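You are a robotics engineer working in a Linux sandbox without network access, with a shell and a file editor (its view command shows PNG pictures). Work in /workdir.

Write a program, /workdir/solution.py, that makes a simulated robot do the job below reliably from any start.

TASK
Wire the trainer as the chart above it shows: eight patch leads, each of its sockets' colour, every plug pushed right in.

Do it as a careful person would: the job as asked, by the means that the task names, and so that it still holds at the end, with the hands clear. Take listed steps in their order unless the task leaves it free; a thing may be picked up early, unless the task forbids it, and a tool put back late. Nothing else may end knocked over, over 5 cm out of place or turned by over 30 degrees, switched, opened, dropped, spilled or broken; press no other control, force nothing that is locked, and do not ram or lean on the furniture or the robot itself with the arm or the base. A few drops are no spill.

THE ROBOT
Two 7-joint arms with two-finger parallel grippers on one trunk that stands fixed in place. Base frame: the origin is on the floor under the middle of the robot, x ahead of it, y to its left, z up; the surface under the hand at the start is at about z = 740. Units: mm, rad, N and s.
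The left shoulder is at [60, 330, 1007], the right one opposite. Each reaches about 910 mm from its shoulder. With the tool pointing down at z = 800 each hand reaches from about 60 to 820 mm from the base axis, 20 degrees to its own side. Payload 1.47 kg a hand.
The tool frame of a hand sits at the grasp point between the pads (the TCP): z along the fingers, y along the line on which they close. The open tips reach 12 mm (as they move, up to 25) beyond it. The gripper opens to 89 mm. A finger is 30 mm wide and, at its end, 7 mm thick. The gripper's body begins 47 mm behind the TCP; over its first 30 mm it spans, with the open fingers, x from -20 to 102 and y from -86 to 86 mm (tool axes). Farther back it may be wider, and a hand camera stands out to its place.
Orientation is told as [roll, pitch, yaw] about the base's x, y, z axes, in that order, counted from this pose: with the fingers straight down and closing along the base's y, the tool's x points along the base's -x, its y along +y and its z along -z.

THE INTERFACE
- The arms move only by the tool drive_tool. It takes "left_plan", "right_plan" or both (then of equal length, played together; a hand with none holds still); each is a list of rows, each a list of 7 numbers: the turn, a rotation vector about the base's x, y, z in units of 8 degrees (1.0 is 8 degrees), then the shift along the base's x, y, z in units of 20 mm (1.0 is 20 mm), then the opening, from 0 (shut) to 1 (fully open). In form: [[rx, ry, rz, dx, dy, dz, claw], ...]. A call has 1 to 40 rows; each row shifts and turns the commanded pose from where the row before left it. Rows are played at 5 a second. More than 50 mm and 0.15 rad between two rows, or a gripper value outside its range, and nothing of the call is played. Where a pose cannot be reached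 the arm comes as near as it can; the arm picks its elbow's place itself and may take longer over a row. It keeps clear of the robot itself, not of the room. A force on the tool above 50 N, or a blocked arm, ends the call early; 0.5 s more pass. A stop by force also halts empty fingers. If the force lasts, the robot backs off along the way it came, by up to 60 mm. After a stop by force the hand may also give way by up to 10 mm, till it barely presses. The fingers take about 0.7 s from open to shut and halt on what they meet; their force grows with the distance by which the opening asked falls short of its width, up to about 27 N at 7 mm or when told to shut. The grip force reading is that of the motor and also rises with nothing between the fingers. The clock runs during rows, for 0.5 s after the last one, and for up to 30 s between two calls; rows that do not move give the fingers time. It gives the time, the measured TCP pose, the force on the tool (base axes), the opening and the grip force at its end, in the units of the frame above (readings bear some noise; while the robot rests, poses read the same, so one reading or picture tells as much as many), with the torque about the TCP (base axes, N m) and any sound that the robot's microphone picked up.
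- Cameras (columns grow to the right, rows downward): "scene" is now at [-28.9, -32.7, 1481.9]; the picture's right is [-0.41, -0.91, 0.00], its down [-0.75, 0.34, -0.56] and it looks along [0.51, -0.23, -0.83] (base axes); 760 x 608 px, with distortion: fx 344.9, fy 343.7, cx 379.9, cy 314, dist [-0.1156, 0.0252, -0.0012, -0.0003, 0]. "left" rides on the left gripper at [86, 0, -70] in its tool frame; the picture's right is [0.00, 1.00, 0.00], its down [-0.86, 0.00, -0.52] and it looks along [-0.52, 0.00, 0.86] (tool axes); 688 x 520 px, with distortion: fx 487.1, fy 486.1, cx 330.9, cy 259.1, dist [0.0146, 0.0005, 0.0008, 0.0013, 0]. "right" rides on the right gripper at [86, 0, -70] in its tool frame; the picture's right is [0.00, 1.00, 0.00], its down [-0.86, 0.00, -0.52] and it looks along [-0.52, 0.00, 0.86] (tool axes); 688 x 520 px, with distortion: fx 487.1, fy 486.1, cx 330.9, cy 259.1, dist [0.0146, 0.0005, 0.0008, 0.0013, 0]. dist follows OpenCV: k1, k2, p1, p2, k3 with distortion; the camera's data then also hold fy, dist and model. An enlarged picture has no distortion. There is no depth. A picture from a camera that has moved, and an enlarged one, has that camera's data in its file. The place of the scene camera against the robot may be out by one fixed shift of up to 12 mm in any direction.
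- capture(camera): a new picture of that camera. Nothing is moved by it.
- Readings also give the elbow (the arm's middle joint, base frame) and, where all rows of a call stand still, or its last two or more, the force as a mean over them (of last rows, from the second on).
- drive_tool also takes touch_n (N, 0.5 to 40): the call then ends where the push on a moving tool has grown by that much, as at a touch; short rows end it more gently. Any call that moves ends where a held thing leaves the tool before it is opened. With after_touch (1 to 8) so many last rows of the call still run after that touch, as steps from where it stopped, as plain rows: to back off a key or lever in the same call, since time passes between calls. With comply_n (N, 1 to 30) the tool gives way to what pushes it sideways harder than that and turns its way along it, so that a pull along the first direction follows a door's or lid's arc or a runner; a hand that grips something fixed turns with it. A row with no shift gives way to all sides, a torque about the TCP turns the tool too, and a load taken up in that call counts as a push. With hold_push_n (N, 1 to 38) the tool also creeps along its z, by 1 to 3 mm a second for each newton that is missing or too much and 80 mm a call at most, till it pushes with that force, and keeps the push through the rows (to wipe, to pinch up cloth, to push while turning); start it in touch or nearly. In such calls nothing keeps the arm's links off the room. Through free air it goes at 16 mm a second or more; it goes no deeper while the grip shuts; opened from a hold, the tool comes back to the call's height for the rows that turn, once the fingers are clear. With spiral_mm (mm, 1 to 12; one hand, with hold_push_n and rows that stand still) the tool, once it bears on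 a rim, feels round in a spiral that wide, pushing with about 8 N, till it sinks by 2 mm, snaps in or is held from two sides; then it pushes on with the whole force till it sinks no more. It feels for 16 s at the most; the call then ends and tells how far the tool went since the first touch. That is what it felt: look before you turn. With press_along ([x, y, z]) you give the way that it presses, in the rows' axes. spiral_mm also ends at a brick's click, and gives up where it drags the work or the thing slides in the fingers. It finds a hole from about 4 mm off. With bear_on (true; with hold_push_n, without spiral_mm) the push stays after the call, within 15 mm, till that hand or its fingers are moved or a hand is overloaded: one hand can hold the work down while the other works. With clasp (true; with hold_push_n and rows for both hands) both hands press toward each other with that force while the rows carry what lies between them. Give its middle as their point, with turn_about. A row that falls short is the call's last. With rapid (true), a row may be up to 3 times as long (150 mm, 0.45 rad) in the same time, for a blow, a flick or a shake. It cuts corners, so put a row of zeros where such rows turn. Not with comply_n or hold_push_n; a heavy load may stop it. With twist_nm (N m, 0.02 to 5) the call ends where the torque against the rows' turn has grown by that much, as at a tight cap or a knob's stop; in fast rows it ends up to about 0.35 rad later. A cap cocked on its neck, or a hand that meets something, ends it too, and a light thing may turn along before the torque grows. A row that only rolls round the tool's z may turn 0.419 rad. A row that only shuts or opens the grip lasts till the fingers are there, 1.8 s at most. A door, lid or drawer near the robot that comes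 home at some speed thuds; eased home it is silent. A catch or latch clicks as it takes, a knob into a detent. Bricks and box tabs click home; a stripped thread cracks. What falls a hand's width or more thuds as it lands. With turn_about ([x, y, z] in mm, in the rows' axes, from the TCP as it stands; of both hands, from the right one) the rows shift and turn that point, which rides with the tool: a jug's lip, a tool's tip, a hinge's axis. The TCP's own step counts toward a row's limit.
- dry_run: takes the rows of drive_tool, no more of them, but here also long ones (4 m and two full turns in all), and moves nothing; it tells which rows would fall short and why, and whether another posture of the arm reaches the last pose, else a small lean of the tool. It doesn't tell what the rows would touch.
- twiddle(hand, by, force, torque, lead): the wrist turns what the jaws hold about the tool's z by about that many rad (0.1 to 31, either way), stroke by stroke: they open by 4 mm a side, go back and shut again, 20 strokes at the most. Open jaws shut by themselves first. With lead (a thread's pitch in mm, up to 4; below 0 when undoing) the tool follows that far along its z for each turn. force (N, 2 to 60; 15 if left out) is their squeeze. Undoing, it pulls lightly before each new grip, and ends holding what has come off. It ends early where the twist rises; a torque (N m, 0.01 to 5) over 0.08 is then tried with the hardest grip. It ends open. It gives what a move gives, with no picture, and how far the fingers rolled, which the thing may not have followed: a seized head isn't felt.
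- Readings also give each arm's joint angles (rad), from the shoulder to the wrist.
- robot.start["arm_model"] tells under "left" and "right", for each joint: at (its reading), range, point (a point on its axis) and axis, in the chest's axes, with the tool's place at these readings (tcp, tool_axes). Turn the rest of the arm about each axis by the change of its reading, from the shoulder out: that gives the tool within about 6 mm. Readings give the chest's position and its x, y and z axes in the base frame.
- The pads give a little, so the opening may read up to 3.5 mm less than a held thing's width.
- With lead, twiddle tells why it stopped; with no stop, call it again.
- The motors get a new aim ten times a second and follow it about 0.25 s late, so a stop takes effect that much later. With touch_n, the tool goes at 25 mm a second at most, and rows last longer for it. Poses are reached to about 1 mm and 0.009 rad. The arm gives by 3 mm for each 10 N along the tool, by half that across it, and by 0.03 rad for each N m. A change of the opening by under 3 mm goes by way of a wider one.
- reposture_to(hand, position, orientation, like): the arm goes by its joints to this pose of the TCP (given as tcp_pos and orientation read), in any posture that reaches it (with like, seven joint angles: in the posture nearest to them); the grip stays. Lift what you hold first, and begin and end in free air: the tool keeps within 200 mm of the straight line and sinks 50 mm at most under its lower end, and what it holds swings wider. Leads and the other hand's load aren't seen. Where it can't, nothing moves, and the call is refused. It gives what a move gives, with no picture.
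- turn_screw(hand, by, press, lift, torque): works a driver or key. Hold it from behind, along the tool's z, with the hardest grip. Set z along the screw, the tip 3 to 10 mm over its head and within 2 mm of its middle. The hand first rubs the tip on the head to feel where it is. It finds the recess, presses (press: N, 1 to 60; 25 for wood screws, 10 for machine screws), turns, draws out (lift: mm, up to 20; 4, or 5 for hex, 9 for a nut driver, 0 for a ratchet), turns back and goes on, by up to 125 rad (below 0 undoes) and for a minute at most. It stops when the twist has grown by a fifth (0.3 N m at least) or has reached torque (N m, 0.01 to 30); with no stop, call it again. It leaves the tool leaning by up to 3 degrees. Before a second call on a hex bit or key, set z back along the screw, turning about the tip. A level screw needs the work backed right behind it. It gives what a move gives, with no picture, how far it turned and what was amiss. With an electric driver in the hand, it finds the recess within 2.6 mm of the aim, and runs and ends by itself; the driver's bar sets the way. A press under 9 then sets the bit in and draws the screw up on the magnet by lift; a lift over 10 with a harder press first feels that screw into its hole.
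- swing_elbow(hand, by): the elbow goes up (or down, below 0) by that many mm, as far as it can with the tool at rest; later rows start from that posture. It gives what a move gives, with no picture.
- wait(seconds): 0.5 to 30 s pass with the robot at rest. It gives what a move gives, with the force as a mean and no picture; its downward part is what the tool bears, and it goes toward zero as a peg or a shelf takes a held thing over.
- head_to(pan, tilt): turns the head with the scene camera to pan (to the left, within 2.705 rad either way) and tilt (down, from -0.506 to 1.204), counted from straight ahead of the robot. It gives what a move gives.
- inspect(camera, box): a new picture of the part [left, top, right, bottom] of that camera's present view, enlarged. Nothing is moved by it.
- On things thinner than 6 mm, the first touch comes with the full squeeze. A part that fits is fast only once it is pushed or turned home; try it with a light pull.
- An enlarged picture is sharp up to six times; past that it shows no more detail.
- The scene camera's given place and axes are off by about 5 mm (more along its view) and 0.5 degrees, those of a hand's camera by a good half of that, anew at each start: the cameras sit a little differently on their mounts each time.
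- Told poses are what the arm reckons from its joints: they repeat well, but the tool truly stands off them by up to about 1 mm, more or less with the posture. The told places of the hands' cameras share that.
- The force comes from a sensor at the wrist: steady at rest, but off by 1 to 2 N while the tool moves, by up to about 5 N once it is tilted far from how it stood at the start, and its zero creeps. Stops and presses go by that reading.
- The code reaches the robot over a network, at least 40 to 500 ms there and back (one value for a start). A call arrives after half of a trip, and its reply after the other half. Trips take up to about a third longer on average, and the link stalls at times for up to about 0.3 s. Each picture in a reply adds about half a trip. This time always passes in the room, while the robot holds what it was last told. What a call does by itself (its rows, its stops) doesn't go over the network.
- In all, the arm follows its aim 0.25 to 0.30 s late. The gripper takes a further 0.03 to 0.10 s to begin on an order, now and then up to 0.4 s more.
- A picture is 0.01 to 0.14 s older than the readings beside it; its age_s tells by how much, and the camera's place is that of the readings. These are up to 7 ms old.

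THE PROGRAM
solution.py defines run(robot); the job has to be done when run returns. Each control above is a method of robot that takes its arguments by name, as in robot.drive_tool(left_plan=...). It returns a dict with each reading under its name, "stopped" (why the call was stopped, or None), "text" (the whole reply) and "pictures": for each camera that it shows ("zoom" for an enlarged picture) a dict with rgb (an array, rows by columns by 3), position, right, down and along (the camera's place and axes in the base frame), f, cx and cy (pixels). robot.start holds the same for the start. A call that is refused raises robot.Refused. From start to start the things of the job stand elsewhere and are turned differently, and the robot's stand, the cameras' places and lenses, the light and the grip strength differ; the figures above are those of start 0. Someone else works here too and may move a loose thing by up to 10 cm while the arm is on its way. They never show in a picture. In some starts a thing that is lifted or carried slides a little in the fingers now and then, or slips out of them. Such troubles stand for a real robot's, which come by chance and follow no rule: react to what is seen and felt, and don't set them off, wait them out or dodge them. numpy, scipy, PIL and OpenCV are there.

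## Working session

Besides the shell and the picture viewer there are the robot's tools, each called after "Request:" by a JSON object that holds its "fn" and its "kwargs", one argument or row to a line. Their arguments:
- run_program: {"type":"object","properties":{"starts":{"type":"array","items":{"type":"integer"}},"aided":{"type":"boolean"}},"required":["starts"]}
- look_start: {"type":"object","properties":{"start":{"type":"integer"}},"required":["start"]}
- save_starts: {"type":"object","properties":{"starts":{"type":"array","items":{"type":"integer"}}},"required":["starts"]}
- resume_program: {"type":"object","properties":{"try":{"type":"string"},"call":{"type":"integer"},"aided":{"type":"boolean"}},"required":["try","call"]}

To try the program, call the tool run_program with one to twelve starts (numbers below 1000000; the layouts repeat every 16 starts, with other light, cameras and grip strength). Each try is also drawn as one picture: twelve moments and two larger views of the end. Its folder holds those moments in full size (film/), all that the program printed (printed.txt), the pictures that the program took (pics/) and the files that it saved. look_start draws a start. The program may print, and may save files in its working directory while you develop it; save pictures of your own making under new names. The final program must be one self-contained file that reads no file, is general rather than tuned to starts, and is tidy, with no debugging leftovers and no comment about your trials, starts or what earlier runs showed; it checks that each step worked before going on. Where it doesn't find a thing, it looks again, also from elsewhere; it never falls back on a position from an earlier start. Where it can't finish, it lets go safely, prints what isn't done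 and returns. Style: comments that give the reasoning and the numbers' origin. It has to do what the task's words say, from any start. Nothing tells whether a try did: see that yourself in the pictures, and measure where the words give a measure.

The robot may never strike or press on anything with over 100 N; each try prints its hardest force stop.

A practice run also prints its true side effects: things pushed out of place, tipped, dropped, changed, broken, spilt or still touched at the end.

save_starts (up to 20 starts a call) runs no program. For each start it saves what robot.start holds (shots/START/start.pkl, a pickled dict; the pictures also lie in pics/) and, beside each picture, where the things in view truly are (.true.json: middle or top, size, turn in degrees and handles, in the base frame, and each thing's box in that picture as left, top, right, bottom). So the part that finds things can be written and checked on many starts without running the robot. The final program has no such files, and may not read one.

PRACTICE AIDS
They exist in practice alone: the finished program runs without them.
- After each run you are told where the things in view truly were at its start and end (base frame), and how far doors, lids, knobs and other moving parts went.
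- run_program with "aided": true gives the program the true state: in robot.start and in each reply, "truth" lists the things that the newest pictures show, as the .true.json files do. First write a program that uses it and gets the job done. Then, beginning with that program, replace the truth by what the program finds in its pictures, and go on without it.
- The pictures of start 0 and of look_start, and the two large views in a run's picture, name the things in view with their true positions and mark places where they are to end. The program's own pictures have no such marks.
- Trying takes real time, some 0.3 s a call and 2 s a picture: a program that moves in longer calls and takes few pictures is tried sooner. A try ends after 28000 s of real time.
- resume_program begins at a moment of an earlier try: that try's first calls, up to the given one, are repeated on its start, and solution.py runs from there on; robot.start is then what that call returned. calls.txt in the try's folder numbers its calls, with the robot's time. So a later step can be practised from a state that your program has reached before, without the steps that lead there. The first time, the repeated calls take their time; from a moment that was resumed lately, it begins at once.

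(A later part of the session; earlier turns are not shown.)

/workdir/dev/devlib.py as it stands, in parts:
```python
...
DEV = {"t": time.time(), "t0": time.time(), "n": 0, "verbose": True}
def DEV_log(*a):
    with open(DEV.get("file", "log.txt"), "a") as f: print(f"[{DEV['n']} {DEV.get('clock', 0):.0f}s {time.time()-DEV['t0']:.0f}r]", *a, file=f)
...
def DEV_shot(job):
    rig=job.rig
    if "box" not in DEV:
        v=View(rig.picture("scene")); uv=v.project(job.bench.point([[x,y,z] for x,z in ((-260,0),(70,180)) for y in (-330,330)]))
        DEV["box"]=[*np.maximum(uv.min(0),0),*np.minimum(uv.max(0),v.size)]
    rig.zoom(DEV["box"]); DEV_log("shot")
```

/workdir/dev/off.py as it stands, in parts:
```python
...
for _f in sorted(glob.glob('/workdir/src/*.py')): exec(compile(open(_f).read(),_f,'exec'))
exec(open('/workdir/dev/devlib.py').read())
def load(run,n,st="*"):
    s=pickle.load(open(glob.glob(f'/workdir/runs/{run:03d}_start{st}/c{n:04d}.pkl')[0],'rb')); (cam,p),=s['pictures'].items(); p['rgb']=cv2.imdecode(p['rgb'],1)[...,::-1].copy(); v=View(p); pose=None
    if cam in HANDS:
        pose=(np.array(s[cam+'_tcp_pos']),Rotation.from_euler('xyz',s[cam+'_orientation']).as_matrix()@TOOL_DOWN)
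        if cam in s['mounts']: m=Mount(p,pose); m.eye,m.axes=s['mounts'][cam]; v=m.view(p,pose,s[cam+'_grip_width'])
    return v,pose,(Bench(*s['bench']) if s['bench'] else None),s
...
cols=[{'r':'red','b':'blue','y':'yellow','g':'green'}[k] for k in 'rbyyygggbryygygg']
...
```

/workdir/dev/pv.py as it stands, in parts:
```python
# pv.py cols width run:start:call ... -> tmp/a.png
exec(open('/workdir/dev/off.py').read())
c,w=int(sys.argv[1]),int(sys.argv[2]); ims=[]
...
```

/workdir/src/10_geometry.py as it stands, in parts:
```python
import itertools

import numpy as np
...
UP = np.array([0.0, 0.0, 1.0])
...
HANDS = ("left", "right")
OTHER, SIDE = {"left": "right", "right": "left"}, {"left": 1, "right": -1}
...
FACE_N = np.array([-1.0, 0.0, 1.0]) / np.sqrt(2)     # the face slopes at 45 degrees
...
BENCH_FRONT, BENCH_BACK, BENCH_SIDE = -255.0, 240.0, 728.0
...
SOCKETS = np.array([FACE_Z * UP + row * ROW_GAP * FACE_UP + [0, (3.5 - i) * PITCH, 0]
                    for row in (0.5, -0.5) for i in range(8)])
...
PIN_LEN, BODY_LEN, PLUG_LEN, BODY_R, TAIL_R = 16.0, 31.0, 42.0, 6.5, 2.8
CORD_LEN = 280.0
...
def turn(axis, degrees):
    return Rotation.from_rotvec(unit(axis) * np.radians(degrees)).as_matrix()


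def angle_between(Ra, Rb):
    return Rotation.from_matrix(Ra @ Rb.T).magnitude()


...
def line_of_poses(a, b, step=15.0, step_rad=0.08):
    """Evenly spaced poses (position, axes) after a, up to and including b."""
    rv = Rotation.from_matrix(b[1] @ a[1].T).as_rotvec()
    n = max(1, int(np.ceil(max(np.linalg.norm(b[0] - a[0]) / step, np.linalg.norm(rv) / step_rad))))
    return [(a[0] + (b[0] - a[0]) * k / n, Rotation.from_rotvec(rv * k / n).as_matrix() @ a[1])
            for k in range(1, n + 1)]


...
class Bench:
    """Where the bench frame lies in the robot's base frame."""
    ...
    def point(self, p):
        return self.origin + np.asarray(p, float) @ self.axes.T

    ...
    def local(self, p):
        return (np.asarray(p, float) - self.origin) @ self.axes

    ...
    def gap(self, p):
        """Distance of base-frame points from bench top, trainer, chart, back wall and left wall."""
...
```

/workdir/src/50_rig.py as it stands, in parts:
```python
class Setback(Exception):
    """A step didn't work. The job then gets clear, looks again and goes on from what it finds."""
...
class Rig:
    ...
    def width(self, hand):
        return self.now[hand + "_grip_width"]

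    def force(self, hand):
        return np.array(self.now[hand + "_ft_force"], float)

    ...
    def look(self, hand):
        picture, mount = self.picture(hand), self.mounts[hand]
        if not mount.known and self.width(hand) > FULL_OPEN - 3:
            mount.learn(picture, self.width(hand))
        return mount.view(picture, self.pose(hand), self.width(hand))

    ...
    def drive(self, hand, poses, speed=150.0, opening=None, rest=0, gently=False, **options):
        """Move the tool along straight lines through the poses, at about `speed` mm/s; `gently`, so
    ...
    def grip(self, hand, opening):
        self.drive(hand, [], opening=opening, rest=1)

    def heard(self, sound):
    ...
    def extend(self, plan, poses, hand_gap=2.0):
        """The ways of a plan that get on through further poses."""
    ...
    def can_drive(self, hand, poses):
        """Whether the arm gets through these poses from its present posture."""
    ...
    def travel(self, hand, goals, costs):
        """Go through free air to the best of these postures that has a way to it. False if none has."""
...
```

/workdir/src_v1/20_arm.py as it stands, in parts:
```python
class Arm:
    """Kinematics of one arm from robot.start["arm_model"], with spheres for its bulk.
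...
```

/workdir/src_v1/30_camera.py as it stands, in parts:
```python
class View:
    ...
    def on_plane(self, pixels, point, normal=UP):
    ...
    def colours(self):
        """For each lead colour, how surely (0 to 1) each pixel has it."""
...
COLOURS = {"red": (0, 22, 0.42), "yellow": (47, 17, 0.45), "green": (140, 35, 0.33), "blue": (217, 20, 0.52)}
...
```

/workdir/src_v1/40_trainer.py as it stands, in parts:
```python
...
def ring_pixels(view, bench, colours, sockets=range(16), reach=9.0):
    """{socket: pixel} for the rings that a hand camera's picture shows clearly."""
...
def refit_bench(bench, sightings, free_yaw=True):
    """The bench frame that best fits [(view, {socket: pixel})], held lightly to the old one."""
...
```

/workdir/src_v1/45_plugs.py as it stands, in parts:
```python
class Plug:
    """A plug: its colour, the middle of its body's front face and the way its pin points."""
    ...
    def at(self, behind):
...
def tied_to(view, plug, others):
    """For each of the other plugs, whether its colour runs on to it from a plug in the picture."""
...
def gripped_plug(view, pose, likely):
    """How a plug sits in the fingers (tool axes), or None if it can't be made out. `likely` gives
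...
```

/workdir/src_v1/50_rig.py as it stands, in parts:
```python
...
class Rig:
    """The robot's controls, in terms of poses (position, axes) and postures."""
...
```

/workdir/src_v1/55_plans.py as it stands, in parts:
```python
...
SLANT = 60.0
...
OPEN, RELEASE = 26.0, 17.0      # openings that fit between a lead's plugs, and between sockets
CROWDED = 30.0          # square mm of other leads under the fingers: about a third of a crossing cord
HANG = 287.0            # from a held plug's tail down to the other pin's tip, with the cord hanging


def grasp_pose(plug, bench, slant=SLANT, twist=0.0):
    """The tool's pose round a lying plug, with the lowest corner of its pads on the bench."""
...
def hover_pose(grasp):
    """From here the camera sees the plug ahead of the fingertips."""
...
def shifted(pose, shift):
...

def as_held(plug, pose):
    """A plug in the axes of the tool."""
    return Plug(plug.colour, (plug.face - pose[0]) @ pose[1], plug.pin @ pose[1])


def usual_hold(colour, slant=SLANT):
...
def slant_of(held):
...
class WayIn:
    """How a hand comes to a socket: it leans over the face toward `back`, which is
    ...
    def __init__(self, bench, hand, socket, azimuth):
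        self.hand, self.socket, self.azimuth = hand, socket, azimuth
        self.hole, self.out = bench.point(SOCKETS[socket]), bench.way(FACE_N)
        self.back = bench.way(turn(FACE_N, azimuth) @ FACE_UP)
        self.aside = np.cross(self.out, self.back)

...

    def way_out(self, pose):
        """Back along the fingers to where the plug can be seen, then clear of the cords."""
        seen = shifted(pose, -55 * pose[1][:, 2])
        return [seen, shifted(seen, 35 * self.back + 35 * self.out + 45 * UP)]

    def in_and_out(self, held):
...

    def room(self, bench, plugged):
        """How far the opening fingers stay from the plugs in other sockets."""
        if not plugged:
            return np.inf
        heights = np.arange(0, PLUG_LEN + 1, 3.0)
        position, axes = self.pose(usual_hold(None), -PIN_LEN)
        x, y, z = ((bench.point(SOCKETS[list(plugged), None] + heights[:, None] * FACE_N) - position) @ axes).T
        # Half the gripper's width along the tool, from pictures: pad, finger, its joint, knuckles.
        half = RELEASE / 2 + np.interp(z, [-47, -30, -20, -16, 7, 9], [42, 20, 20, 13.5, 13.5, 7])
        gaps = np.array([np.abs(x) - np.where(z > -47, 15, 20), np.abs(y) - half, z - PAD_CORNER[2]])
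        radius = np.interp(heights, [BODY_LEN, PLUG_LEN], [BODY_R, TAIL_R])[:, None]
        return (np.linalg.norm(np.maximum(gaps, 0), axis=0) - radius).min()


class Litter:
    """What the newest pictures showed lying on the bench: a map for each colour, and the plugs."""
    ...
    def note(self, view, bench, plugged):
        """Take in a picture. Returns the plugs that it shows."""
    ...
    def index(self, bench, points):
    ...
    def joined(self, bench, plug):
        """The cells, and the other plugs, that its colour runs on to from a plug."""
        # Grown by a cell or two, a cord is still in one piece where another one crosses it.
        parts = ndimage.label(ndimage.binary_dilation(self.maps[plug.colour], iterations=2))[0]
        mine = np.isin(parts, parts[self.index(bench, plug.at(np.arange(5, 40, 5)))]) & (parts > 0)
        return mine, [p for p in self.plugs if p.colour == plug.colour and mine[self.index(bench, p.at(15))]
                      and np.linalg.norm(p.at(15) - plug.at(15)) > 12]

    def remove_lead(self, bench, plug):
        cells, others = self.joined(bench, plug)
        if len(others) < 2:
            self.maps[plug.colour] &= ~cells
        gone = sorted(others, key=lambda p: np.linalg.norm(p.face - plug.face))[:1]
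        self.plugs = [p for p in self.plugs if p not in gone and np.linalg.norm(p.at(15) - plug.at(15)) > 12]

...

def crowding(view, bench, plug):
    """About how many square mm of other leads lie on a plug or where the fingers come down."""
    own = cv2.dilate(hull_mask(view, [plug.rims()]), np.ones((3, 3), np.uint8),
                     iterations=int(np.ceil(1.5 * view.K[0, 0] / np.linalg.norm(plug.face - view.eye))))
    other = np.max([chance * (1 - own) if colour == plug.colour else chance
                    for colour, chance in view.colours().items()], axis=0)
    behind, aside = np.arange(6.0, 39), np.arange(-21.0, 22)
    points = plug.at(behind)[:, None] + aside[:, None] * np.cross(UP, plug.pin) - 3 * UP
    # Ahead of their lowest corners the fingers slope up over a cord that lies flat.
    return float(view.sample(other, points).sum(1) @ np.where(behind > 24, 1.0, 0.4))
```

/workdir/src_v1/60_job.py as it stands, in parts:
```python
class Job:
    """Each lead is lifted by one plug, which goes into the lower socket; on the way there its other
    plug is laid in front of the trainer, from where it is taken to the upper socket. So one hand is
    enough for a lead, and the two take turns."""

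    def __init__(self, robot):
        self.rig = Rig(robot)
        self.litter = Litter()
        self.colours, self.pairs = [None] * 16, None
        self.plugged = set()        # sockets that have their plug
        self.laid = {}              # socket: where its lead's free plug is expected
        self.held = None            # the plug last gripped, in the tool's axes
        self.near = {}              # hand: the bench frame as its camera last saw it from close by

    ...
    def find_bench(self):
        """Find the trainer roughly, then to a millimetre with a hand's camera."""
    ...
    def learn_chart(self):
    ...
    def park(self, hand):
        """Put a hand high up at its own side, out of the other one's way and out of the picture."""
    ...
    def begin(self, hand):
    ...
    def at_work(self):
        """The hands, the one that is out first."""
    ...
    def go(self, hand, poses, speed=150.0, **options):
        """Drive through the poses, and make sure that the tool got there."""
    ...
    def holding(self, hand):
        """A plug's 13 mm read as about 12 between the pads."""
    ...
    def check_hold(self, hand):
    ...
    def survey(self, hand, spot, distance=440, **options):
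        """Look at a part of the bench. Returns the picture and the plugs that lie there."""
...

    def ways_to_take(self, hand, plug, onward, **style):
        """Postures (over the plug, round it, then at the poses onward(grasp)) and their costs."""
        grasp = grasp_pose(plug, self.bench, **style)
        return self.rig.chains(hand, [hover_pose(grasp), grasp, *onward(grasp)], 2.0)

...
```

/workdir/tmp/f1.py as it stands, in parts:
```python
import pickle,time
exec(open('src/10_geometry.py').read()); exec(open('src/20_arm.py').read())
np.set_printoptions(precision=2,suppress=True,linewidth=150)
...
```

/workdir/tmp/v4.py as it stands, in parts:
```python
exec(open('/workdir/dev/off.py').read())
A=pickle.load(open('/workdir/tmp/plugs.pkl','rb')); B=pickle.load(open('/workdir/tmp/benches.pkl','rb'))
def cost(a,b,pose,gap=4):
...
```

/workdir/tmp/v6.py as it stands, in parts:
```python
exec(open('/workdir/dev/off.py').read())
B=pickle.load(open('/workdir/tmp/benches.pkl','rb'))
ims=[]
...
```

```bash
cd /workdir && python - <<'E'
def sub(f,a,b):
    s=open(f).read(); assert s.count(a)==1,(f,a,s.count(a)); open(f,'w').write(s.replace(a,b))
f='src/55_plans.py'
sub(f,'''HANG = 287.0            # from a held plug's tail down to the other pin's tip, with the cord hanging
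''','''HANG = 287.0            # how far a plug is lifted when the lead's other pin leaves the bench
ARC = 26.0              # the cord arcs out of a level plug, and hangs this far behind its tail
DRAG = 70.0             # a plug dragged by a little more than its length lies in line with the pull
''')
sub(f,'''def as_held(plug, pose):''','''def hanging_pose(bench, below, pin, height):
    """The tool's pose that holds a plug level along `pin`, with its cord hanging over a point."""
    return shifted(grasp_pose(Plug(None, below + (ARC + PLUG_LEN) * pin, pin), bench), height * UP)


def laying_poses(bench, free, pin):
    """With the held plug along `pin`: lower the hanging one and drag it till it lies as `free`.
    At the end the cord is nearly taut; it reaches farther if the held plug's tail points down it."""
    touch = free.at(-PIN_LEN - DRAG)
    return [hanging_pose(bench, touch, pin, HANG + 30), hanging_pose(bench, touch, pin, HANG - 10),
            hanging_pose(bench, free.at(PLUG_LEN + 147 - 27 * pin @ free.pin), pin, 180)]


def as_held(plug, pose):''')
sub(f,'''        self.hand, self.socket, self.azimuth = hand, socket, azimuth
''','''        self.bench, self.hand, self.socket, self.azimuth = bench, hand, socket, azimuth
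''')
sub(f,'''    def way_out(self, pose):''','''    def approach(self, pose):
        """From a pose in front of the trainer to the standoff, over the plugs below the socket."""
        held = usual_hold(None)
        standoff, tip = self.standoff(held), held.at(-PIN_LEN)
        start, goal = (self.bench.local(position + axes @ tip) for position, axes in (pose, standoff))
        half = line_of_poses(pose, standoff, np.inf, angle_between(pose[1], standoff[1]) / 1.99)[0][1]
        low, high = (175, 192) if self.socket < 8 else (140, 125)
        return [(self.bench.point([min(start[0] + 40, -120), (start[1] + goal[1]) / 2, low]) - half @ tip, half),
                (self.bench.point([goal[0] - 40, goal[1], high]) - standoff[1] @ tip, standoff[1]), standoff]

    def way_out(self, pose):''')
sub(f,'''    def room(self, bench, plugged):''','''    def room(self, plugged):''')
sub(f,'''((bench.point(SOCKETS[list(plugged), None]''','''((self.bench.point(SOCKETS[list(plugged), None]''')
s=open(f).read()
a=s.index('    def remove_lead('); b=s.index('def crowding(')
s=s[:a]+'''    def without(self, bench, plug):
        """The litter as it will be once the lead of a plug is lifted."""
        (cells, others), rest = self.joined(bench, plug), copy.copy(self)
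        if len(others) < 2:
            rest.maps = {**self.maps, plug.colour: self.maps[plug.colour] & ~cells}
        rest.plugs = [p for p in self.plugs if p not in others[:1] and np.linalg.norm(p.at(15) - plug.at(15)) > 12]
        return rest

    def room(self, colours=COLOURS):
        """For each cell, the distance to the nearest lead."""
        return cv2.distanceTransform(1 - np.any([self.maps[c] for c in colours], axis=0).astype(np.uint8),
                                     cv2.DIST_L2, 3).clip(0, 500) * self.CELL


'''+s[b:]
open(f,'w').write(s)
sub(f,'''        """The cells, and the other plugs, that its colour runs on to from a plug."""''','''        """The cells that its colour runs on to from a plug, and the other plugs there, nearest first."""''')
sub(f,'''        return mine, [p for p in self.plugs if p.colour == plug.colour and mine[self.index(bench, p.at(15))]
                      and np.linalg.norm(p.at(15) - plug.at(15)) > 12]
''','''        others = [p for p in self.plugs if p.colour == plug.colour and mine[self.index(bench, p.at(15))]
                  and np.linalg.norm(p.at(15) - plug.at(15)) > 12]
        return mine, sorted(others, key=lambda p: np.linalg.norm(p.face - plug.face))
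''')
sub('src/10_geometry.py','import itertools\n','import copy\nimport itertools\nfrom collections import namedtuple\n')

f='src/60_job.py'
s=open(f).read()
a=s.index('    def ways_to_take(')
head=s[:a]
head=head.replace('''class Job:
''','''# How a lead is handled on the way to its first socket: the arm's plan, the poses that lift the lead,
# carry it over and lay its free plug down, and that plug as it is to lie.
Laying = namedtuple("Laying", "cost plan lift over lay free")


class Job:
''')
head=head.replace('''        self.held = None ''','''        self.failed = []            # plugs as they lay when a try to take them failed
        self.held = None ''')
open(f,'w').write(head+'''    def plan_taking(self, hand, plug, onward=lambda grasp: [], **style):
        """A plan from over a lying plug, round it, and on through the poses onward(grasp)."""
        grasp = grasp_pose(plug, self.bench, **style)
        return self.rig.plan(hand, [hover_pose(grasp), grasp, *onward(grasp)])

    def failures(self, plug):
        return sum(np.linalg.norm(p.at(15) - plug.at(15)) < 8 and p.pin @ plug.pin > 0.9 for p in self.failed)

    def look_closely(self, hand, plug):
        """A lying plug as seen from just over it. A step to the side uncovers it if its cord is in the way."""
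        rig, hover, sightings = self.rig, self.rig.aim[hand], []
        for aside in (0, 14, -14):
            if aside:
                self.go(hand, [shifted(hover, aside * hover[1][:, 1] + 10 * UP)], 80)
            view = rig.look(hand)
            for seen in self.litter.note(view, self.bench, self.plugged):
                if seen.colour == plug.colour and np.linalg.norm(seen.at(15) - plug.at(15)) < 18 and seen.pin @ plug.pin > 0.9:
                    sightings.append(seen)
                    DEV_log("close look", seen.face - plug.face, seen.outline, "crowding", round(seen.crowding))  # DEV
            if any(p.outline > 0.6 and p.crowding < CROWDED for p in sightings):
                break
        if not sightings:
            raise Setback("the %s plug isn't where it was" % plug.colour)
        best = max(sightings, key=lambda p: p.outline)
        best.crowding = min(p.crowding for p in sightings)
        return best

    def take(self, plug, plan, crowd_limit, **style):
        """Pick up a lying plug."""
        rig, hand = self.rig, plan.hand
        self.begin(hand)
        self.failed.append(plug)
        opening = OPEN + 0.6 * abs(style.get("twist", 0))
        if abs(rig.width(hand) - opening) > 3:
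            rig.grip(hand, opening)
        if not rig.travel(hand, plan.first, plan.costs):
            raise Setback("no way to the %s plug" % plug.colour)
        plug = self.look_closely(hand, plug)
        if plug.crowding > crowd_limit:
            raise Setback("another lead lies against the %s plug" % plug.colour)
        grasp = grasp_pose(plug, self.bench, **style)
        # The last stretch, a little more than the height of two plugs, is felt for.
        self.go(hand, [shifted(grasp, 28 * UP)], 110)
        touched = not rig.drive(hand, [shifted(grasp, 8 * UP)], 25, touch_n=4.0) or not rig.drive(hand, [shifted(grasp, -5 * UP)], 15, touch_n=2.0)
        DEV_log("touch", touched, rig.pose(hand)[0] - grasp[0])  # DEV
        if rig.pose(hand)[0][2] - grasp[0][2] > 5.5:
            raise Setback("the fingers came down on something")
        rig.grip(hand, 0)
        if not self.holding(hand) or rig.width(hand) > 14.5:
            rig.grip(hand, opening)
            raise Setback("the fingers didn't close on the %s plug alone" % plug.colour)
        self.failed.pop()
        self.held = usual_hold(plug.colour, style.get("slant", SLANT))

    def places(self, hand, colour, spots, pin):
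        """Ways to lay a plug that now points along `pin` at one of the spots (x, y, cost), best first:
        little turned, clear of other leads, and pointing away from the hand's own side."""
        room, found = self.litter.room(), []
        inward = self.bench.way([0, -SIDE[hand], 0])
        for (x, y, cost), swing in itertools.product(spots, (0, -20, 20, -45, 45, -90, 90, 135, -135, 180)):
            place = Plug(colour, self.bench.point([x, y, BODY_R]), turn(UP, swing) @ (pin * [1, 1, 0]))
            clear = room[self.litter.index(self.bench, place.at(np.arange(-10, 50, 10)))].min()
            if self.bench.local(place.at(PLUG_LEN))[0] > BENCH_FRONT + 40:
                found.append((cost + abs(swing) / 60 + max(0, 40 - clear) / 5 + 2 * (1 - inward @ place.pin), place))
        return [place for _, place in sorted(found, key=lambda p: p[0])]

    def spots_near(self, hand, point, least):
        """Spots at a hand's side of the trainer, at least so far from a point; the nearest cost least."""
        here = self.bench.local(point)
        spots = [(x, y * SIDE[hand]) for x in range(-190, -60, 30) for y in range(40, 400, 30) if x < -125 or y > 230]
        return [(x, y, np.hypot(x - here[0], y - here[1]) / 120) for x, y in spots
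                if np.hypot(x - here[0], y - here[1]) >= least]

    def spots_below(self, socket):
        """Spots in front of the trainer that a lead in this socket reaches with slack."""
        return [(x, SOCKETS[socket, 1] + y, abs(x + 170) / 40 + abs(abs(y) - 130) / 100)
                for x in (-150, -170, -190) for y in range(-180, 181, 30)]

    def put_down(self, hand, grasp):
        """Lower the held plug from just over this pose, let it go and back off."""
        rig = self.rig
        rig.drive(hand, [shifted(grasp, -3 * UP)], 20, touch_n=2.0)
        rig.grip(hand, OPEN)
        self.go(hand, [shifted(rig.aim[hand], 16 * UP), hover_pose(grasp)], 120)

    def move_plug(self, hand, plug, spots, usable):
        """Take a plug by any grip that reaches it, and lay it at the best of the spots at which
        usable(plug) holds. Returns it as it was laid, or None if there is no way."""
        styles = sorted((abs(slant - 70) / 30 + abs(twist) / 12 + (slant > 90), slant, twist)
                        for slant in (60, 75, 90, 105, 120) for twist in (0, -15, 15, -30, 30))
        styles = list(itertools.islice((dict(slant=s, twist=t) for _, s, t in styles
                                        if self.plan_taking(hand, plug, slant=s, twist=t).cost < 7), 4))
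        places = filter(usable, self.places(hand, plug.colour, spots, plug.pin)[:24]) if styles else ()
        for place, style in ((p, s) for p in itertools.islice(places, 4) for s in styles):
            # Closing fingers turn the plug square to themselves, so the twist isn't put down with it.
            target = grasp_pose(place, self.bench, style["slant"])

            def onward(grasp):
                return [shifted(grasp, 60 * UP), shifted(target, 60 * UP), shifted(target, 16 * UP)]

            plan = self.plan_taking(hand, plug, onward, **style)
            if plan.cost < 7:
                DEV_log("move plug", plug.colour, self.bench.local(plug.face), "to", self.bench.local(place.face), place.pin, style, plan.cost)  # DEV
                self.take(plug, plan, np.inf, **style)
                self.go(hand, onward(self.rig.aim[hand]), 120)
                self.put_down(hand, target)
                return place
        return None

    def set_aside(self, hand, socket):
        """Lay the held plug on the bench, under a socket. Returns it as it was laid."""
        rig, bench = self.rig, self.bench
        pose = rig.pose(hand)
        x, _, z = bench.local(pose[0])
        clear = [shifted(pose, bench.way(30 * FACE_N)),
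                 shifted(pose, bench.way([min(-20, -150 - x), 0, max(20, 190 - z)]))]
        pin = pose[1] @ self.held.pin
        for place in self.places(hand, self.held.colour, self.spots_below(socket), pin + 2 * pose[1][:, 2])[:60]:
            target = grasp_pose(place, bench)
            poses = clear + [shifted(target, 70 * UP), shifted(target, 22 * UP)]
            if rig.can_drive(hand, poses):
                self.go(hand, poses, 100)
                self.put_down(hand, target)
                return place
        # The hand can't be turned to lay it flat: it lets go as low as it gets.
        rig.drive(hand, clear, 100)
        rig.drive(hand, [shifted(clear[-1], -bench.local(clear[-1][0])[2] * UP)], 25, touch_n=3.0)
        rig.grip(hand, OPEN)
        return Plug(self.held.colour, rig.pose(hand)[0], pin)

    # ---- sockets ----

    def way_in(self, socket, hand):
        """The best way for a hand into a socket, between the plugs already there, or None."""
        held, liked = usual_hold(None), (35 if socket < 8 else 80)
        options = []
        for azimuth in (90, 80, 70, 55, 47, 40, 33, 25, 15, 0, -20, -38, -75):
            way = WayIn(self.bench, hand, socket, azimuth * SIDE[hand])
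            room = way.room(self.plugged - {socket})
            if room > (2.5 if socket < 8 else -1):
                options.append((abs(azimuth - liked) / 20 + max(0, 8 - room) / 4, way))
        best = (np.inf, None)
        for cost, way in sorted(options, key=lambda o: o[0]):
            if cost < best[0]:
                best = min(best, (cost + self.rig.plan(hand, way.in_and_out(held)).cost, way), key=lambda o: o[0])
        DEV_log("way in", socket, hand, round(best[0], 1), best[1] and best[1].azimuth)  # DEV
        return best[1] if best[0] < 9 else None

    def ways_in(self, socket, first):
        ways = [way for way in (self.way_in(socket, hand) for hand in (first, OTHER[first])) if way]
        if not ways:
            raise Setback("neither hand can get at socket %d" % socket)
        return ways

    def line_up(self, way):
        """From the standoff, measure the socket and how the plug sits in the fingers."""
        rig, hand = self.rig, way.hand
        bench, held = self.near.get(hand, self.bench), None
        free = [s for s in range(16) if s not in self.plugged and np.linalg.norm(SOCKETS[s] - SOCKETS[way.socket]) < 130]
        # The lead's own cord may hide the socket; a step to the side uncovers it.
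        for aside in (0, 13, -13):
            self.go(hand, [way.standoff(self.held, aside)], 80)
            self.check_hold(hand)
            view = rig.look(hand)
            held = held or gripped_plug(view, rig.pose(hand), usual_hold(self.held.colour))
            rings = ring_pixels(view, bench, self.colours, free)
            if rings:
                bench = self.near[hand] = refit_bench(bench, [(view, rings)], free_yaw=False)
            way.hole = bench.point(SOCKETS[way.socket])
            if way.socket in rings:
                way.hole = view.on_plane(rings[way.socket], way.hole, way.out)[0]
            DEV_log("rings", list(rings), "bench", bench.origin - self.bench.origin, "hole", way.hole - bench.point(SOCKETS[way.socket]))  # DEV
            if held and (way.socket in rings or len(rings) > 3):
                break
        if held is None or not 48 < slant_of(held) < 76 or not rig.can_drive(hand, way.in_and_out(held)):
            raise Setback("the %s plug sits badly in the fingers" % self.held.colour)
        self.held = held

    def tip(self, way):
        """The held pin's tip from the socket's mouth: how deep in, how far back, how far aside."""
        position, axes = self.rig.pose(way.hand)
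        return np.array([-way.out, way.back, way.aside]) @ (position + axes @ self.held.at(-PIN_LEN) - way.hole)

    def probe(self, way, hops):
        """Feel for the socket at each of the offsets in turn. Returns the one at which the pin went in.
        The pin is lifted between tries, since sliding it over the face turns the plug in the fingers."""
        rig, hand, clear = self.rig, way.hand, 9.0
        for hop in hops:
            self.go(hand, [way.pose(self.held, clear, *hop)], 60)
            before = self.tip(way)  # DEV
            # A pin that misses stops dead at the face; one that is in slides on with 2 to 3 N.
            rig.drive(hand, [way.pose(self.held, -9, *hop)], 9, touch_n=6.0)
            DEV_log("probe", hop, "from", before, "to", self.tip(way), "F", np.array([-way.out, way.back, way.aside]) @ rig.force(hand))  # DEV
            self.check_hold(hand)
            if self.tip(way)[0] > 5:
                return hop
            clear = 4.5 - self.tip(way)[0]
            self.go(hand, [way.pose(self.held, clear, *hop)], 40)
        return None

    def seat(self, way, hop):
        """Push a plug whose pin has found the socket right in. False if it won't go.

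        The last 5 mm take about 10 N and end with a snap. But the arm yields sideways as it pushes,
        which may wedge the pin; so the fingers let go, take a fresh hold and push again, till the
        plug has snapped in and goes no further."""
        rig, hand = self.rig, way.hand
        snapped, depth = rig.heard("snap"), self.tip(way)[0]
        for push in (20.0, 24.0, 26.0, 28.0, 30.0):
            rig.drive(hand, [way.pose(self.held, -depth - 16, *hop)], 9, touch_n=push)
            DEV_log("push", rig.heard("snap"), self.tip(way), "F", np.array([-way.out, way.back, way.aside]) @ rig.force(hand))  # DEV
            snapped, before, depth = snapped or rig.heard("snap"), depth, self.tip(way)[0]
            rig.grip(hand, RELEASE)
            DEV_truth(self, way)  # DEV
            if depth - before < 1.0 and (snapped or depth > PIN_LEN):
                return True
            self.go(hand, [way.pose(self.held, -depth, *hop)], 20)
            rig.grip(hand, 0)
            self.check_hold(hand)
        return snapped

    def insert(self, way):
        """From the standoff: put the held plug right in and let go."""
        rig, hand = self.rig, way.hand
        for hops in ([(1.8, 0), (-1.8, 0), (0, 1.8), (0, -1.8)], [(1.6, 1.6), (-1.6, -1.6), (1.6, -1.6), (-1.6, 1.6)],
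                     [(3.5, 0), (-3.5, 0), (0, 3.5), (0, -3.5)]):
            self.line_up(way)
            hop = self.probe(way, [(0, 0)] + hops)
            if hop and self.seat(way, hop):
                break
            self.go(hand, [way.pose(self.held, 9, *(hop or hops[-1]))], 25)
        else:
            raise Setback("the pin didn't go into socket %d" % way.socket)
        if rig.claw[hand] == 0:
            rig.grip(hand, RELEASE)
        self.plugged.add(way.socket)
        seen, clear = way.way_out(rig.aim[hand])
        self.go(hand, [seen], 90)
        rig.look(hand)  # DEV
        self.go(hand, [clear], 130, opening=OPEN)

    # ---- a lead's first end ----

    def lanes(self, socket, colour, litter):
        """Where the free plug of a lead for this socket may be laid, as (cost, plug), best first:
        on bare bench in front of the trainer and along it, pointing away from the socket."""
        bench, room, same, options = self.bench, litter.room(), litter.room([colour]), []
        loops = bench.local(np.array(self.rig.loops).reshape(-1, 3))
        for x, toward, lean, far in itertools.product((-135, -155, -175, -195), (1, -1), (0, 15), (70, 100, 130, 160)):
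            pin = turn(UP, toward * lean) @ [0, toward, 0]
            tail = np.array([x, SOCKETS[socket, 1] + toward * far, BODY_R])
            plug = Plug(colour, bench.point(tail + PLUG_LEN * pin), bench.way(pin))
            body, dragged = (litter.index(bench, plug.at(np.arange(a, b, 8))) for a, b in ((-16, 70), (-PIN_LEN - DRAG, -16)))
            hand_room = np.linalg.norm(tail + np.outer([0, -50, -100], pin)[:, None] + 60 * UP - loops, axis=2).min(initial=200)
            options.append((max(0, 42 - room[body].min()) / 5 + max(0, 25 - room[dragged].min()) / 10
                            + max(0, 60 - same[body].min()) / 30 + max(0, 110 - hand_room) / 30
                            + abs(far - 140) / 40 + abs(x + 170) / 50
                            + max(0, BENCH_FRONT + 60 - (tail + (58 + DRAG) * pin)[0]) / 15, plug))
        return sorted(options, key=lambda o: o[0])

    def plan_laying(self, plan, lift, way, second, colour, litter):
        """Carry on a plan that ends with the lead hanging from the hand: lay its free plug where it
        can be taken to the second socket, and go into the first. Returns the best Laying, or None."""
        bench, best = self.bench, None
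        x, y, _ = bench.local(plan.pose[0])
        # The hanging plug is lower than the trainer, so it goes round the corner.
        round_corner = [shifted(plan.pose, bench.way([-150 - x, 0, 0]))] if x > -110 else []
        plan = self.rig.extend(plan, round_corner)
        for cost, free in self.lanes(way.socket, colour, litter)[:12]:
            if best and cost > best.cost - 0.5 or plan.cost == np.inf:
                break
            cost += min(self.plan_carrying(free, second).cost, 10) / 2
            for heading in (90, 45, 0, 135):
                lay = laying_poses(bench, free, bench.way(turn(UP, -SIDE[way.hand] * heading)[:, 0]))
                whole = self.rig.extend(plan, lay + way.approach(lay[-1]) + way.in_and_out(usual_hold(None))[1:])
                DEV_log("  lane", bench.local(free.face), heading, round(cost, 1), round(whole.cost, 1))  # DEV
                if whole.cost < 9 and (best is None or cost + whole.cost / 2 < best.cost):
                    best = Laying(cost + whole.cost / 2, whole, lift, round_corner + lay[:1], lay[1:], free)
                if whole.cost < 1.5:
                    break
        return best

    def plan_lead(self, plug, way, second):
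        """The Laying for the lead of a lying plug, or None."""
        bench = self.bench
        # Lifted from straight above, the other plug leaves the bench without a swing. Where the
        # reach is too short for that, the hand keeps nearer to the robot.
        mate = (self.litter.joined(bench, plug)[1] + [plug])[0]
        for inward in (0, 70, 140):
            below = mate.face - bench.way([inward, 0, 0])
            lift = [shifted(grasp_pose(plug, bench), 50 * UP)] + [
                hanging_pose(bench, below, plug.pin, HANG + h) for h in (-80, 30)]
            plan = self.plan_taking(way.hand, plug, lambda grasp: lift)
            if plan.cost < 6:
                return self.plan_laying(plan, lift, way, second, plug.colour, self.litter.without(bench, plug))
        return None

    def lay_and_insert(self, laying, way):
        """With a plug in the hand: lift its lead, lay the other plug down and put this one in."""
        hand = way.hand
        self.go(hand, laying.lift, 140, gently=True)
        self.go(hand, laying.over, 150, gently=True)
        self.laid[way.socket] = laying.free
        self.go(hand, laying.lay, 110)
        self.go(hand, way.approach(laying.lay[-1]), 130)
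        self.insert(way)

    def loose_plugs(self, hand, colour, socket):
        """The plugs of a colour that belong to no plugged lead, in one part of the bench after another."""
        side = SIDE[hand]
        spots = [(-40, 290 * side), (60, 330 * side), (-150, 330 * side), (-130, 0), (-60, 520 * side), (-110, -230 * side)]
        if socket in self.laid:         # a lead was on its way there
            spots.insert(0, (-130, SOCKETS[socket, 1]))
        for spot in spots:
            self.begin(hand)
            found = [p for p in self.survey(hand, spot)[1] if p.colour == colour and p.outline > 0.62 and not any(
                np.linalg.norm(p.face - free.face) < 30 for s, free in self.laid.items() if s in self.plugged)]
            if found:
                yield found

    def first_end(self, lower, upper):
        colour = self.colours[lower]
        way = self.ways_in(lower, HANDS[int(SOCKETS[lower, 1] < 0)])[0]
        second = self.ways_in(upper, way.hand)[0]

        def trouble(plug):
            # A lead whose plugs are both free lies on top. Those near the sockets go first,
            # as that clears the strip where free plugs are laid.
            x, y = self.bench.local(plug.face)[:2]
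            return (min(plug.crowding, 100) / 10 + 6 * (1 - plug.outline) + 4 * self.failures(plug)
                    + sum(min(p.crowding, 60) / 25 for p in self.litter.joined(self.bench, plug)[1][:1])
                    + abs(y) / 200 + max(0, x + 100) / 100)

        for found in self.loose_plugs(way.hand, colour, lower):
            best = (np.inf, None, None)
            for plug in sorted(found, key=trouble):
                if plug.crowding <= CROWDED and self.failures(plug) < 2 and trouble(plug) < best[0] - 1:
                    laying = self.plan_lead(plug, way, second)
                    if laying and trouble(plug) + laying.cost / 2 < best[0]:
                        best = (trouble(plug) + laying.cost / 2, plug, laying)
            _, plug, laying = best
            if laying:
                DEV_log("lay", self.bench.local(plug.face), round(laying.cost, 1), self.bench.local(laying.free.face), laying.free.pin)  # DEV
                self.take(plug, laying.plan, 1.5 * CROWDED)
                self.litter = self.litter.without(self.bench, plug)
                self.lay_and_insert(laying, way)
                return
            if self.bring_out(sorted(found, key=trouble), way, second):
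                raise Setback("a lead had to be moved first")
        raise Setback("no %s lead could be taken" % colour)

    def bring_out(self, plugs, way, second):
        """None of these plugs can be taken as it lies: move one, or the lead that lies on it."""
        def moved(plug, least):
            return self.failures(plug) < 3 and any(self.move_plug(
                hand, plug, self.spots_near(hand, plug.face, least), lambda place: plug not in plugs or self.plan_lead(place, way, second))
                for hand in self.at_work())

        if any(plug.crowding <= CROWDED and moved(plug, 80) for plug in plugs):
            return True
        near = self.litter.index(self.bench, np.array([
            p.at(np.arange(10, 40, 3))[:, None] + np.arange(-20, 21, 3)[:, None] * np.cross(UP, p.pin) for p in plugs]))
        for other in sorted(self.litter.plugs, key=lambda p: p.crowding):
            if other.crowding <= CROWDED and other not in plugs and self.litter.joined(self.bench, other)[0][near].any() \\
                    and moved(other, 170):
                return True
        return any(plug.crowding > CROWDED and moved(plug, 80) for plug in plugs)

    # ---- a lead's second end ----

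    def free_plug(self, anchor):
        """The loose end of the lead that is in a socket, or None. Other plugs of its colour may lie
        near it: it is the one that wasn't there before, and to which the colour runs on from the socket."""
        expected, before = self.laid[anchor], list(self.litter.plugs)
        seated = Plug(expected.colour, self.bench.point(SOCKETS[anchor]), self.bench.way(-FACE_N))
        middle = self.bench.local((seated.at(PLUG_LEN) + 2 * expected.face) / 3)[:2]
        for spot, distance, tilts in ((middle, 350, (10, 25)), (middle, 440, (30, 15)), ((-110, SOCKETS[anchor, 1]), 470, (10, 25))):
            view, found = self.survey(self.at_work()[0], spot, distance, tilts=tilts)
            found = [p for p in found if p.colour == seated.colour and p.outline > 0.5
                     and np.linalg.norm(p.at(PLUG_LEN) - seated.at(PLUG_LEN)) < CORD_LEN + 10]
            signs = [tied + all(np.linalg.norm(p.face - q.face) > 12 or p.pin @ q.pin < 0.9
                                for q in before if q.colour == p.colour)
                     for p, tied in zip(found, tied_to(view, seated, found))]
            DEV_log("free plug signs", signs)  # DEV
            if any(signs):
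                return min((p for p, n in zip(found, signs) if n == max(signs)),
                           key=lambda p: np.linalg.norm(p.face - expected.face) + 100 * (1 - p.outline))
        return None

    def plan_carrying(self, plug, way):
        return self.plan_taking(way.hand, plug, lambda grasp: [
            shifted(grasp, 40 * UP), *way.approach(grasp), *way.in_and_out(usual_hold(None))[1:]])

    def lay_again(self, anchor, second):
        """The free plug can't be taken: pull the other one out, lift the lead and lay it anew."""
        rig, bench, held = self.rig, self.bench, usual_hold(self.colours[anchor])
        litter = self.litter.without(bench, self.laid[anchor])
        for way in self.ways_in(anchor, HANDS[int(SOCKETS[anchor, 1] < 0)]):
            hand, (standoff, seated, seen, clear) = way.hand, way.in_and_out(held)
            for heading in (90, 45, 0):
                below = bench.point([-165, (SOCKETS[anchor, 1] + bench.local(self.laid[anchor].face)[1]) / 2, 0])
                level, top = (hanging_pose(bench, below, bench.way(turn(UP, -SIDE[hand] * heading)[:, 0]), height)
                              for height in (150, HANG + 30))
                away = way.approach(level)[::-1] + [level]
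                plan = rig.plan(hand, [clear, seen, seated, *away, top])
                laying = self.plan_laying(plan, [top], way, second, held.colour, litter)
                if laying:
                    DEV_log("lay again", round(laying.cost, 1), self.bench.local(laying.free.face), laying.free.pin)  # DEV
                    self.unplug(way, laying.plan)
                    self.litter = litter
                    self.go(hand, away, 100)
                    self.lay_and_insert(laying, way)
                    return
        raise Setback("the lead in socket %d can't be laid again" % anchor)

    def grip_seated(self, way, plan):
        """Take hold of the plug that is in a socket."""
        rig, hand = self.rig, way.hand
        self.begin(hand)
        self.held = usual_hold(self.colours[way.socket])
        way.hole = self.near.get(hand, self.bench).point(SOCKETS[way.socket])
        seated = way.pose(self.held, -PIN_LEN)
        rig.grip(hand, RELEASE + 3)
        if not rig.travel(hand, plan.first, plan.costs):
            raise Setback("no way to socket %d" % way.socket)
        self.go(hand, way.way_out(seated)[:1], 100)
        self.go(hand, [seated], 25, touch_n=6.0)
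        rig.grip(hand, 0)
        if not self.holding(hand):
            rig.grip(hand, RELEASE)
            self.plugged.discard(way.socket)
            raise Setback("there is no plug in socket %d" % way.socket)

    def unplug(self, way, plan):
        self.grip_seated(way, plan)
        self.go(way.hand, [way.pose(self.held, 12)], 20)
        self.check_hold(way.hand)
        self.plugged.discard(way.socket)

    def second_end(self, anchor, socket):
        plug = self.free_plug(anchor)
        options = self.ways_in(socket, self.at_work()[0])
        if plug:
            DEV_log("free plug", self.bench.local(plug.face), plug.pin, "planned", self.bench.local(self.laid[anchor].face), self.laid[anchor].pin)  # DEV
            self.laid[anchor] = plug
        if plug and plug.crowding < 2.5 * CROWDED and self.failures(plug) < 2:
            try:
                for way in options:
                    plan = self.plan_carrying(plug, way)
                    if plan.cost < 9:
                        self.take(plug, plan, 2 * CROWDED)
                        grasp = self.rig.aim[way.hand]
                        self.go(way.hand, [shifted(grasp, 40 * UP), *way.approach(grasp)], 130)
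                        self.insert(way)
                        return
                for way, hand in itertools.product(options, self.at_work()):
                    place = self.move_plug(hand, plug, self.spots_below(anchor), lambda p: self.plan_carrying(p, way).cost < 6)
                    if place:
                        self.laid[anchor] = place
                        raise Setback("the free plug had to be turned first")
            finally:
                self.litter = self.litter.without(self.bench, plug)
        self.lay_again(anchor, options[0])

    # ---- the whole job ----

    def get_clear(self, lower):
        """After a setback: put down what is held, and take the fingers out of the leads."""
        rig = self.rig
        for hand in set(HANDS) - rig.parked:
            if self.holding(hand):
                self.laid[lower] = self.set_aside(hand, lower)
            pose = rig.pose(hand)
            if self.bench.gap(pose[0]) < 70:
                rig.drive(hand, [shifted(pose, -50 * pose[1][:, 2] + 10 * UP), shifted(pose, -60 * pose[1][:, 2] + 60 * UP)], 80)

    def wire(self, upper, lower):
        for _ in range(10):
            try:
                if lower not in self.plugged:
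                    self.first_end(lower, upper)
                elif upper not in self.plugged:
                    self.second_end(lower, upper)
                else:
                    break
            except Setback as setback:
                DEV_log("SETBACK", setback)  # DEV
                self.get_clear(lower)
        if {upper, lower} <= self.plugged:
            del self.laid[lower]
            self.rig.loops.append(self.bench.point((SOCKETS[upper] + SOCKETS[lower]) / 2 + [-85, 0, 25]))

    def run(self):
        self.find_bench()
        self.learn_chart()
        self.begin("left")
        self.survey("left", (-80, 230))
        # Each hand fills its half of the lower row from the middle outward, so that it always
        # comes in over empty sockets.
        for upper, lower in sorted(self.pairs, key=lambda p: (SOCKETS[p[1], 1] > 0, abs(SOCKETS[p[1], 1]))):
            DEV_log("=== lead", upper, lower)  # DEV
            self.wire(upper, lower)
            DEV_shot(self)  # DEV
        for hand in HANDS:
            self.park(hand)
        DEV_shot(self)  # DEV


def run(robot):
    Job(robot).run()
''')
open('dev/devlib.py','a').write('''def DEV_truth(job,way):
    if "truth" not in job.rig.robot.start or not DEV.get("truth"): return
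    r=job.rig.robot.capture(camera=way.hand); hole=job.bench.point(SOCKETS[way.socket])
    t=[x for x in r.get("truth",[]) if x["name"].endswith("plug") and np.linalg.norm(np.array(x["centre"])-hole)<30]
    DEV_log("truth",way.socket,[(x["centre"],x.get("foot_top_z"),x.get("tilt")) for x in t])
''')
E
cat > dev/feas.py <<'E'
exec(open('/workdir/dev/off.py').read())
B=pickle.load(open('/workdir/tmp/benches.pkl','rb')); P=pickle.load(open('/workdir/tmp/plugs.pkl','rb'))
def fake(s):
    st=start(s); job=Job.__new__(Job); rig=job.rig=Rig.__new__(Rig)
    rig.now=dict(st); rig.arms={h:Arm(st,h) for h in HANDS}; rig.parked=set(); rig.loops=[]; rig.bench=Bench([*B[s][0][:2],740],B[s][1]); rig.aim={}
    job.litter=Litter(); job.plugged=set(); job.colours=cols; job.failed=[]; job.laid={}
    plugs=[Plug(*p) for side in P[s] for p in side]
    job.litter.plugs=plugs
    for p in plugs:
        m=min((q for q in plugs if q is not p and q.colour==p.colour),key=lambda q:abs(np.linalg.norm(q.face-p.face)-38)+50*(1-q.pin@p.pin))
        pts=np.vstack([p.at(np.arange(-10,150,1.0)),np.linspace(p.at(150),m.at(150),40)])
        for o in (-2,0,2): job.litter.maps[p.colour][job.litter.index(job.bench,pts+[o,0,0])]=True
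    return job
if __name__=="__main__":
  DEV['file']='/dev/null'
  for s in map(int,sys.argv[1:]):
    job=fake(s); out=[]
    for upper,lower in ((7,12),(3,13),(5,14),(6,15),(2,11),(4,10),(0,9),(1,8)):
        t=time.time(); hand=HANDS[lower>11]
        way=job.ways_in(lower,hand)[0]; second=job.ways_in(upper,way.hand)[0]
        c=sorted([p for p in job.litter.plugs if p.colour==cols[lower] and (job.bench.local(p.face)[1]>0)==(hand=="left")],key=lambda p:abs(job.bench.local(p.face)[1])/200+max(0,job.bench.local(p.face)[0]+100)/100)
        r=None
        for p in c[:2]:
            r=job.plan_lead(p,way,second)
            if r: break
        if c: job.litter=job.litter.without(job.bench,p)
        hd=r and round(np.degrees(np.arctan2(*(r.lay[0][1]@usual_hold(None).pin)[1::-1])))
        out.append(f"{lower}:"+(f"{r.cost:.1f}/{r.plan.cost:.1f}({job.bench.local(r.free.face)[0]:.0f},{job.bench.local(r.free.face)[1]-SOCKETS[lower,1]:.0f})h{hd}" if r else f"NONE{np.round(job.bench.local(p.face)[:2])}")+f" {time.time()-t:.0f}s")
        job.plugged|={upper,lower}; job.rig.loops.append(job.bench.point((SOCKETS[upper] + SOCKETS[lower]) / 2 + [-85, 0, 25]))
    print(s," | ".join(out),flush=True)
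E
export OMP_NUM_THREADS=1 OPENBLAS_NUM_THREADS=1; (python dev/feas.py 0 1 2 3 4 5 6 7 > tmp/f1.txt 2>&1 &) ; python dev/feas.py 8 9 10 11 12 13 14 15 > tmp/f2.txt 2>&1; sleep 20; cat tmp/f1.txt tmp/f2.txt
```

```text
0 12:6.9/2.6(-206,111)h135 4s | 13:4.7/2.2(-195,142)h135 4s | 14:1.5/0.6(-166,-201)h90 2s | 15:1.4/1.1(-166,-171)h90 2s | 11:NONE[-128.  223.] 7s | 10:NONE[ -6. 239.] 6s | 9:1.0/1.3(-175,172)h-90 0s | 8:NONE[145. 182.] 0s
1 12:1.9/1.9(-135,-172)h45 2s | 13:3.7/2.8(-135,-172)h90 4s | 14:1.8/2.8(-175,-172)h90 3s | 15:2.4/3.7(-166,-171)h135 3s | 11:9.1/4.2(-175,-112)h-45 3s | 10:5.3/5.1(-195,-172)h-135 3s | 9:1.2/1.4(-175,172)h-45 2s | 8:NONE[101. 241.] 0s
2 12:7.4/3.6(-175,-202)h45 3s | 13:3.0/1.7(-195,-202)h135 3s | 14:1.5/1.6(-175,-202)h135 2s | 15:NONE[ 117. -215.] 0s | 11:1.6/0.4(-166,171)h-90 2s | 10:1.7/0.3(-175,202)h-90 2s | 9:1.7/0.9(-175,172)h-90 2s | 8:1.2/0.8(-175,172)h-45 1s
3 12:4.6/2.1(-195,-202)h46 5s | 13:NONE[ -93. -156.] 7s | 14:NONE[ -17. -218.] 7s | 15:NONE[  90. -205.] 0s | 11:7.8/4.4(-175,-172)h-134 4s | 10:7.5/3.7(-175,-172)h-89 4s | 9:1.9/3.2(-175,172)h-89 6s | 8:NONE[ 81. 268.] 0s
4 12:12.3/3.3(-195,112)h90 4s | 13:11.1/4.7(-195,142)h90 4s | 14:1.2/1.7(-175,-172)h0 1s | 15:NONE[  70. -281.] 10s | 11:1.8/1.9(-195,172)h-45 3s | 10:1.2/1.4(-175,172)h0 1s | 9:1.0/1.2(-175,172)h-135 1s | 8:0.9/0.8(-175,172)h-135 1s
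5 12:3.3/1.3(-135,-112)h90 0s | 13:6.9/1.7(-135,-202)h90 4s | 14:1.2/1.8(-175,-172)h90 1s | 15:NONE[ 107. -256.] 0s | 11:6.1/6.4(-175,-202)h-90 4s | 10:3.1/2.5(-146,201)h-45 4s | 9:2.8/4.3(-166,171)h-45 4s | 8:1.7/1.3(-166,201)h-135 4s
6 12:2.8/2.6(-195,-202)h90 1s | 13:1.5/1.7(-175,-172)h45 2s | 14:2.6/2.4(-175,-202)h45 5s | 15:2.5/1.9(-175,-202)h135 5s | 11:NONE[-105.  236.] 11s | 10:2.3/2.5(-195,202)h-90 3s | 9:1.3/1.9(-175,172)h-90 5s | 8:3.1/4.5(-175,172)h-135 4s
7 12:11.2/3.3(-206,-111)h134 5s | 13:3.0/1.2(-195,-112)h89 1s | 14:0.8/0.9(-175,-172)h89 1s | 15:NONE[ 168. -243.] 0s | 11:4.7/2.4(-166,-171)h-136 6s | 10:2.2/1.3(-146,201)h-91 3s | 9:1.9/1.7(-166,201)h-1 3s | 8:1.8/1.4(-166,201)h-91 4s
8 12:1.0/1.3(-175,-172)h45 1s | 13:NONE[  -9. -254.] 6s | 14:1.6/2.5(-175,-172)h90 2s | 15:NONE[  97. -252.] 8s | 11:7.6/4.1(-175,-172)h-135 4s | 10:3.5/3.2(-135,202)h-90 3s | 9:1.0/1.1(-175,172)h-45 0s | 8:1.4/2.0(-175,172)h-90 2s
9 12:NONE[-177. -169.] 9s | 13:NONE[ -15. -263.] 9s | 14:1.6/2.4(-175,-172)h45 5s | 15:NONE[  97. -264.] 0s | 11:1.9/3.0(-175,172)h-90 5s | 10:NONE[ -3. 208.] 6s | 9:NONE[-87. 107.] 4s | 8:NONE[ 73. 240.] 7s
10 12:2.9/4.6(-175,-202)h135 4s | 13:2.3/3.3(-175,-172)h135 3s | 14:2.3/3.9(-175,-172)h90 3s | 15:NONE[ 103. -241.] 0s | 11:1.4/1.5(-175,202)h-90 2s | 10:1.0/1.4(-175,172)h-135 1s | 9:1.3/1.7(-175,172)h-90 2s | 8:NONE[ 65. 271.] 0s
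11 12:NONE[-217. -258.] 8s | 13:5.6/3.2(-135,-112)h44 5s | 14:NONE[ -29. -231.] 7s | 15:NONE[  68. -251.] 6s | 11:1.5/1.6(-195,172)h-46 3s | 10:3.1/4.5(-195,172)h-91 3s | 9:2.5/3.9(-175,172)h-46 4s | 8:2.4/3.3(-175,172)h-91 4s
12 12:NONE[-215. -175.] 6s | 13:NONE[ -76. -167.] 3s | 14:NONE[ -80. -278.] 7s | 15:NONE[  43. -219.] 9s | 11:1.3/1.6(-175,172)h-45 2s | 10:NONE[  8. 218.] 7s | 9:2.8/4.6(-175,172)h-90 12s | 8:NONE[187. 221.] 1s
13 12:7.0/1.7(-195,-172)h90 3s | 13:NONE[-156. -110.] 6s | 14:1.2/1.3(-175,-172)h135 1s | 15:NONE[ 175. -248.] 0s | 11:1.7/1.1(-195,172)h-90 3s | 10:0.9/0.5(-175,202)h-90 1s | 9:1.1/1.3(-175,172)h-90 1s | 8:0.7/0.7(-175,172)h-90 1s
14 12:3.5/2.5(-166,-111)h90 7s | 13:3.1/1.8(-195,172)h0 5s | 14:2.9/2.5(-166,-201)h135 6s | 15:2.3/1.6(-146,-171)h135 5s | 11:NONE[-146.  285.] 8s | 10:NONE[-15. 256.] 9s | 9:NONE[-93. 170.] 5s | 8:NONE[112. 278.] 7s
15 12:NONE[-163. -202.] 8s | 13:NONE[ -13. -240.] 5s | 14:NONE[  80. -234.] 6s | 15:NONE[ -90. -274.] 4s | 11:7.8/4.5(-175,-172)h-90 4s | 10:3.0/3.8(-195,202)h-45 5s | 9:2.0/3.3(-175,172)h-45 5s | 8:NONE[152. 249.] 0s
```

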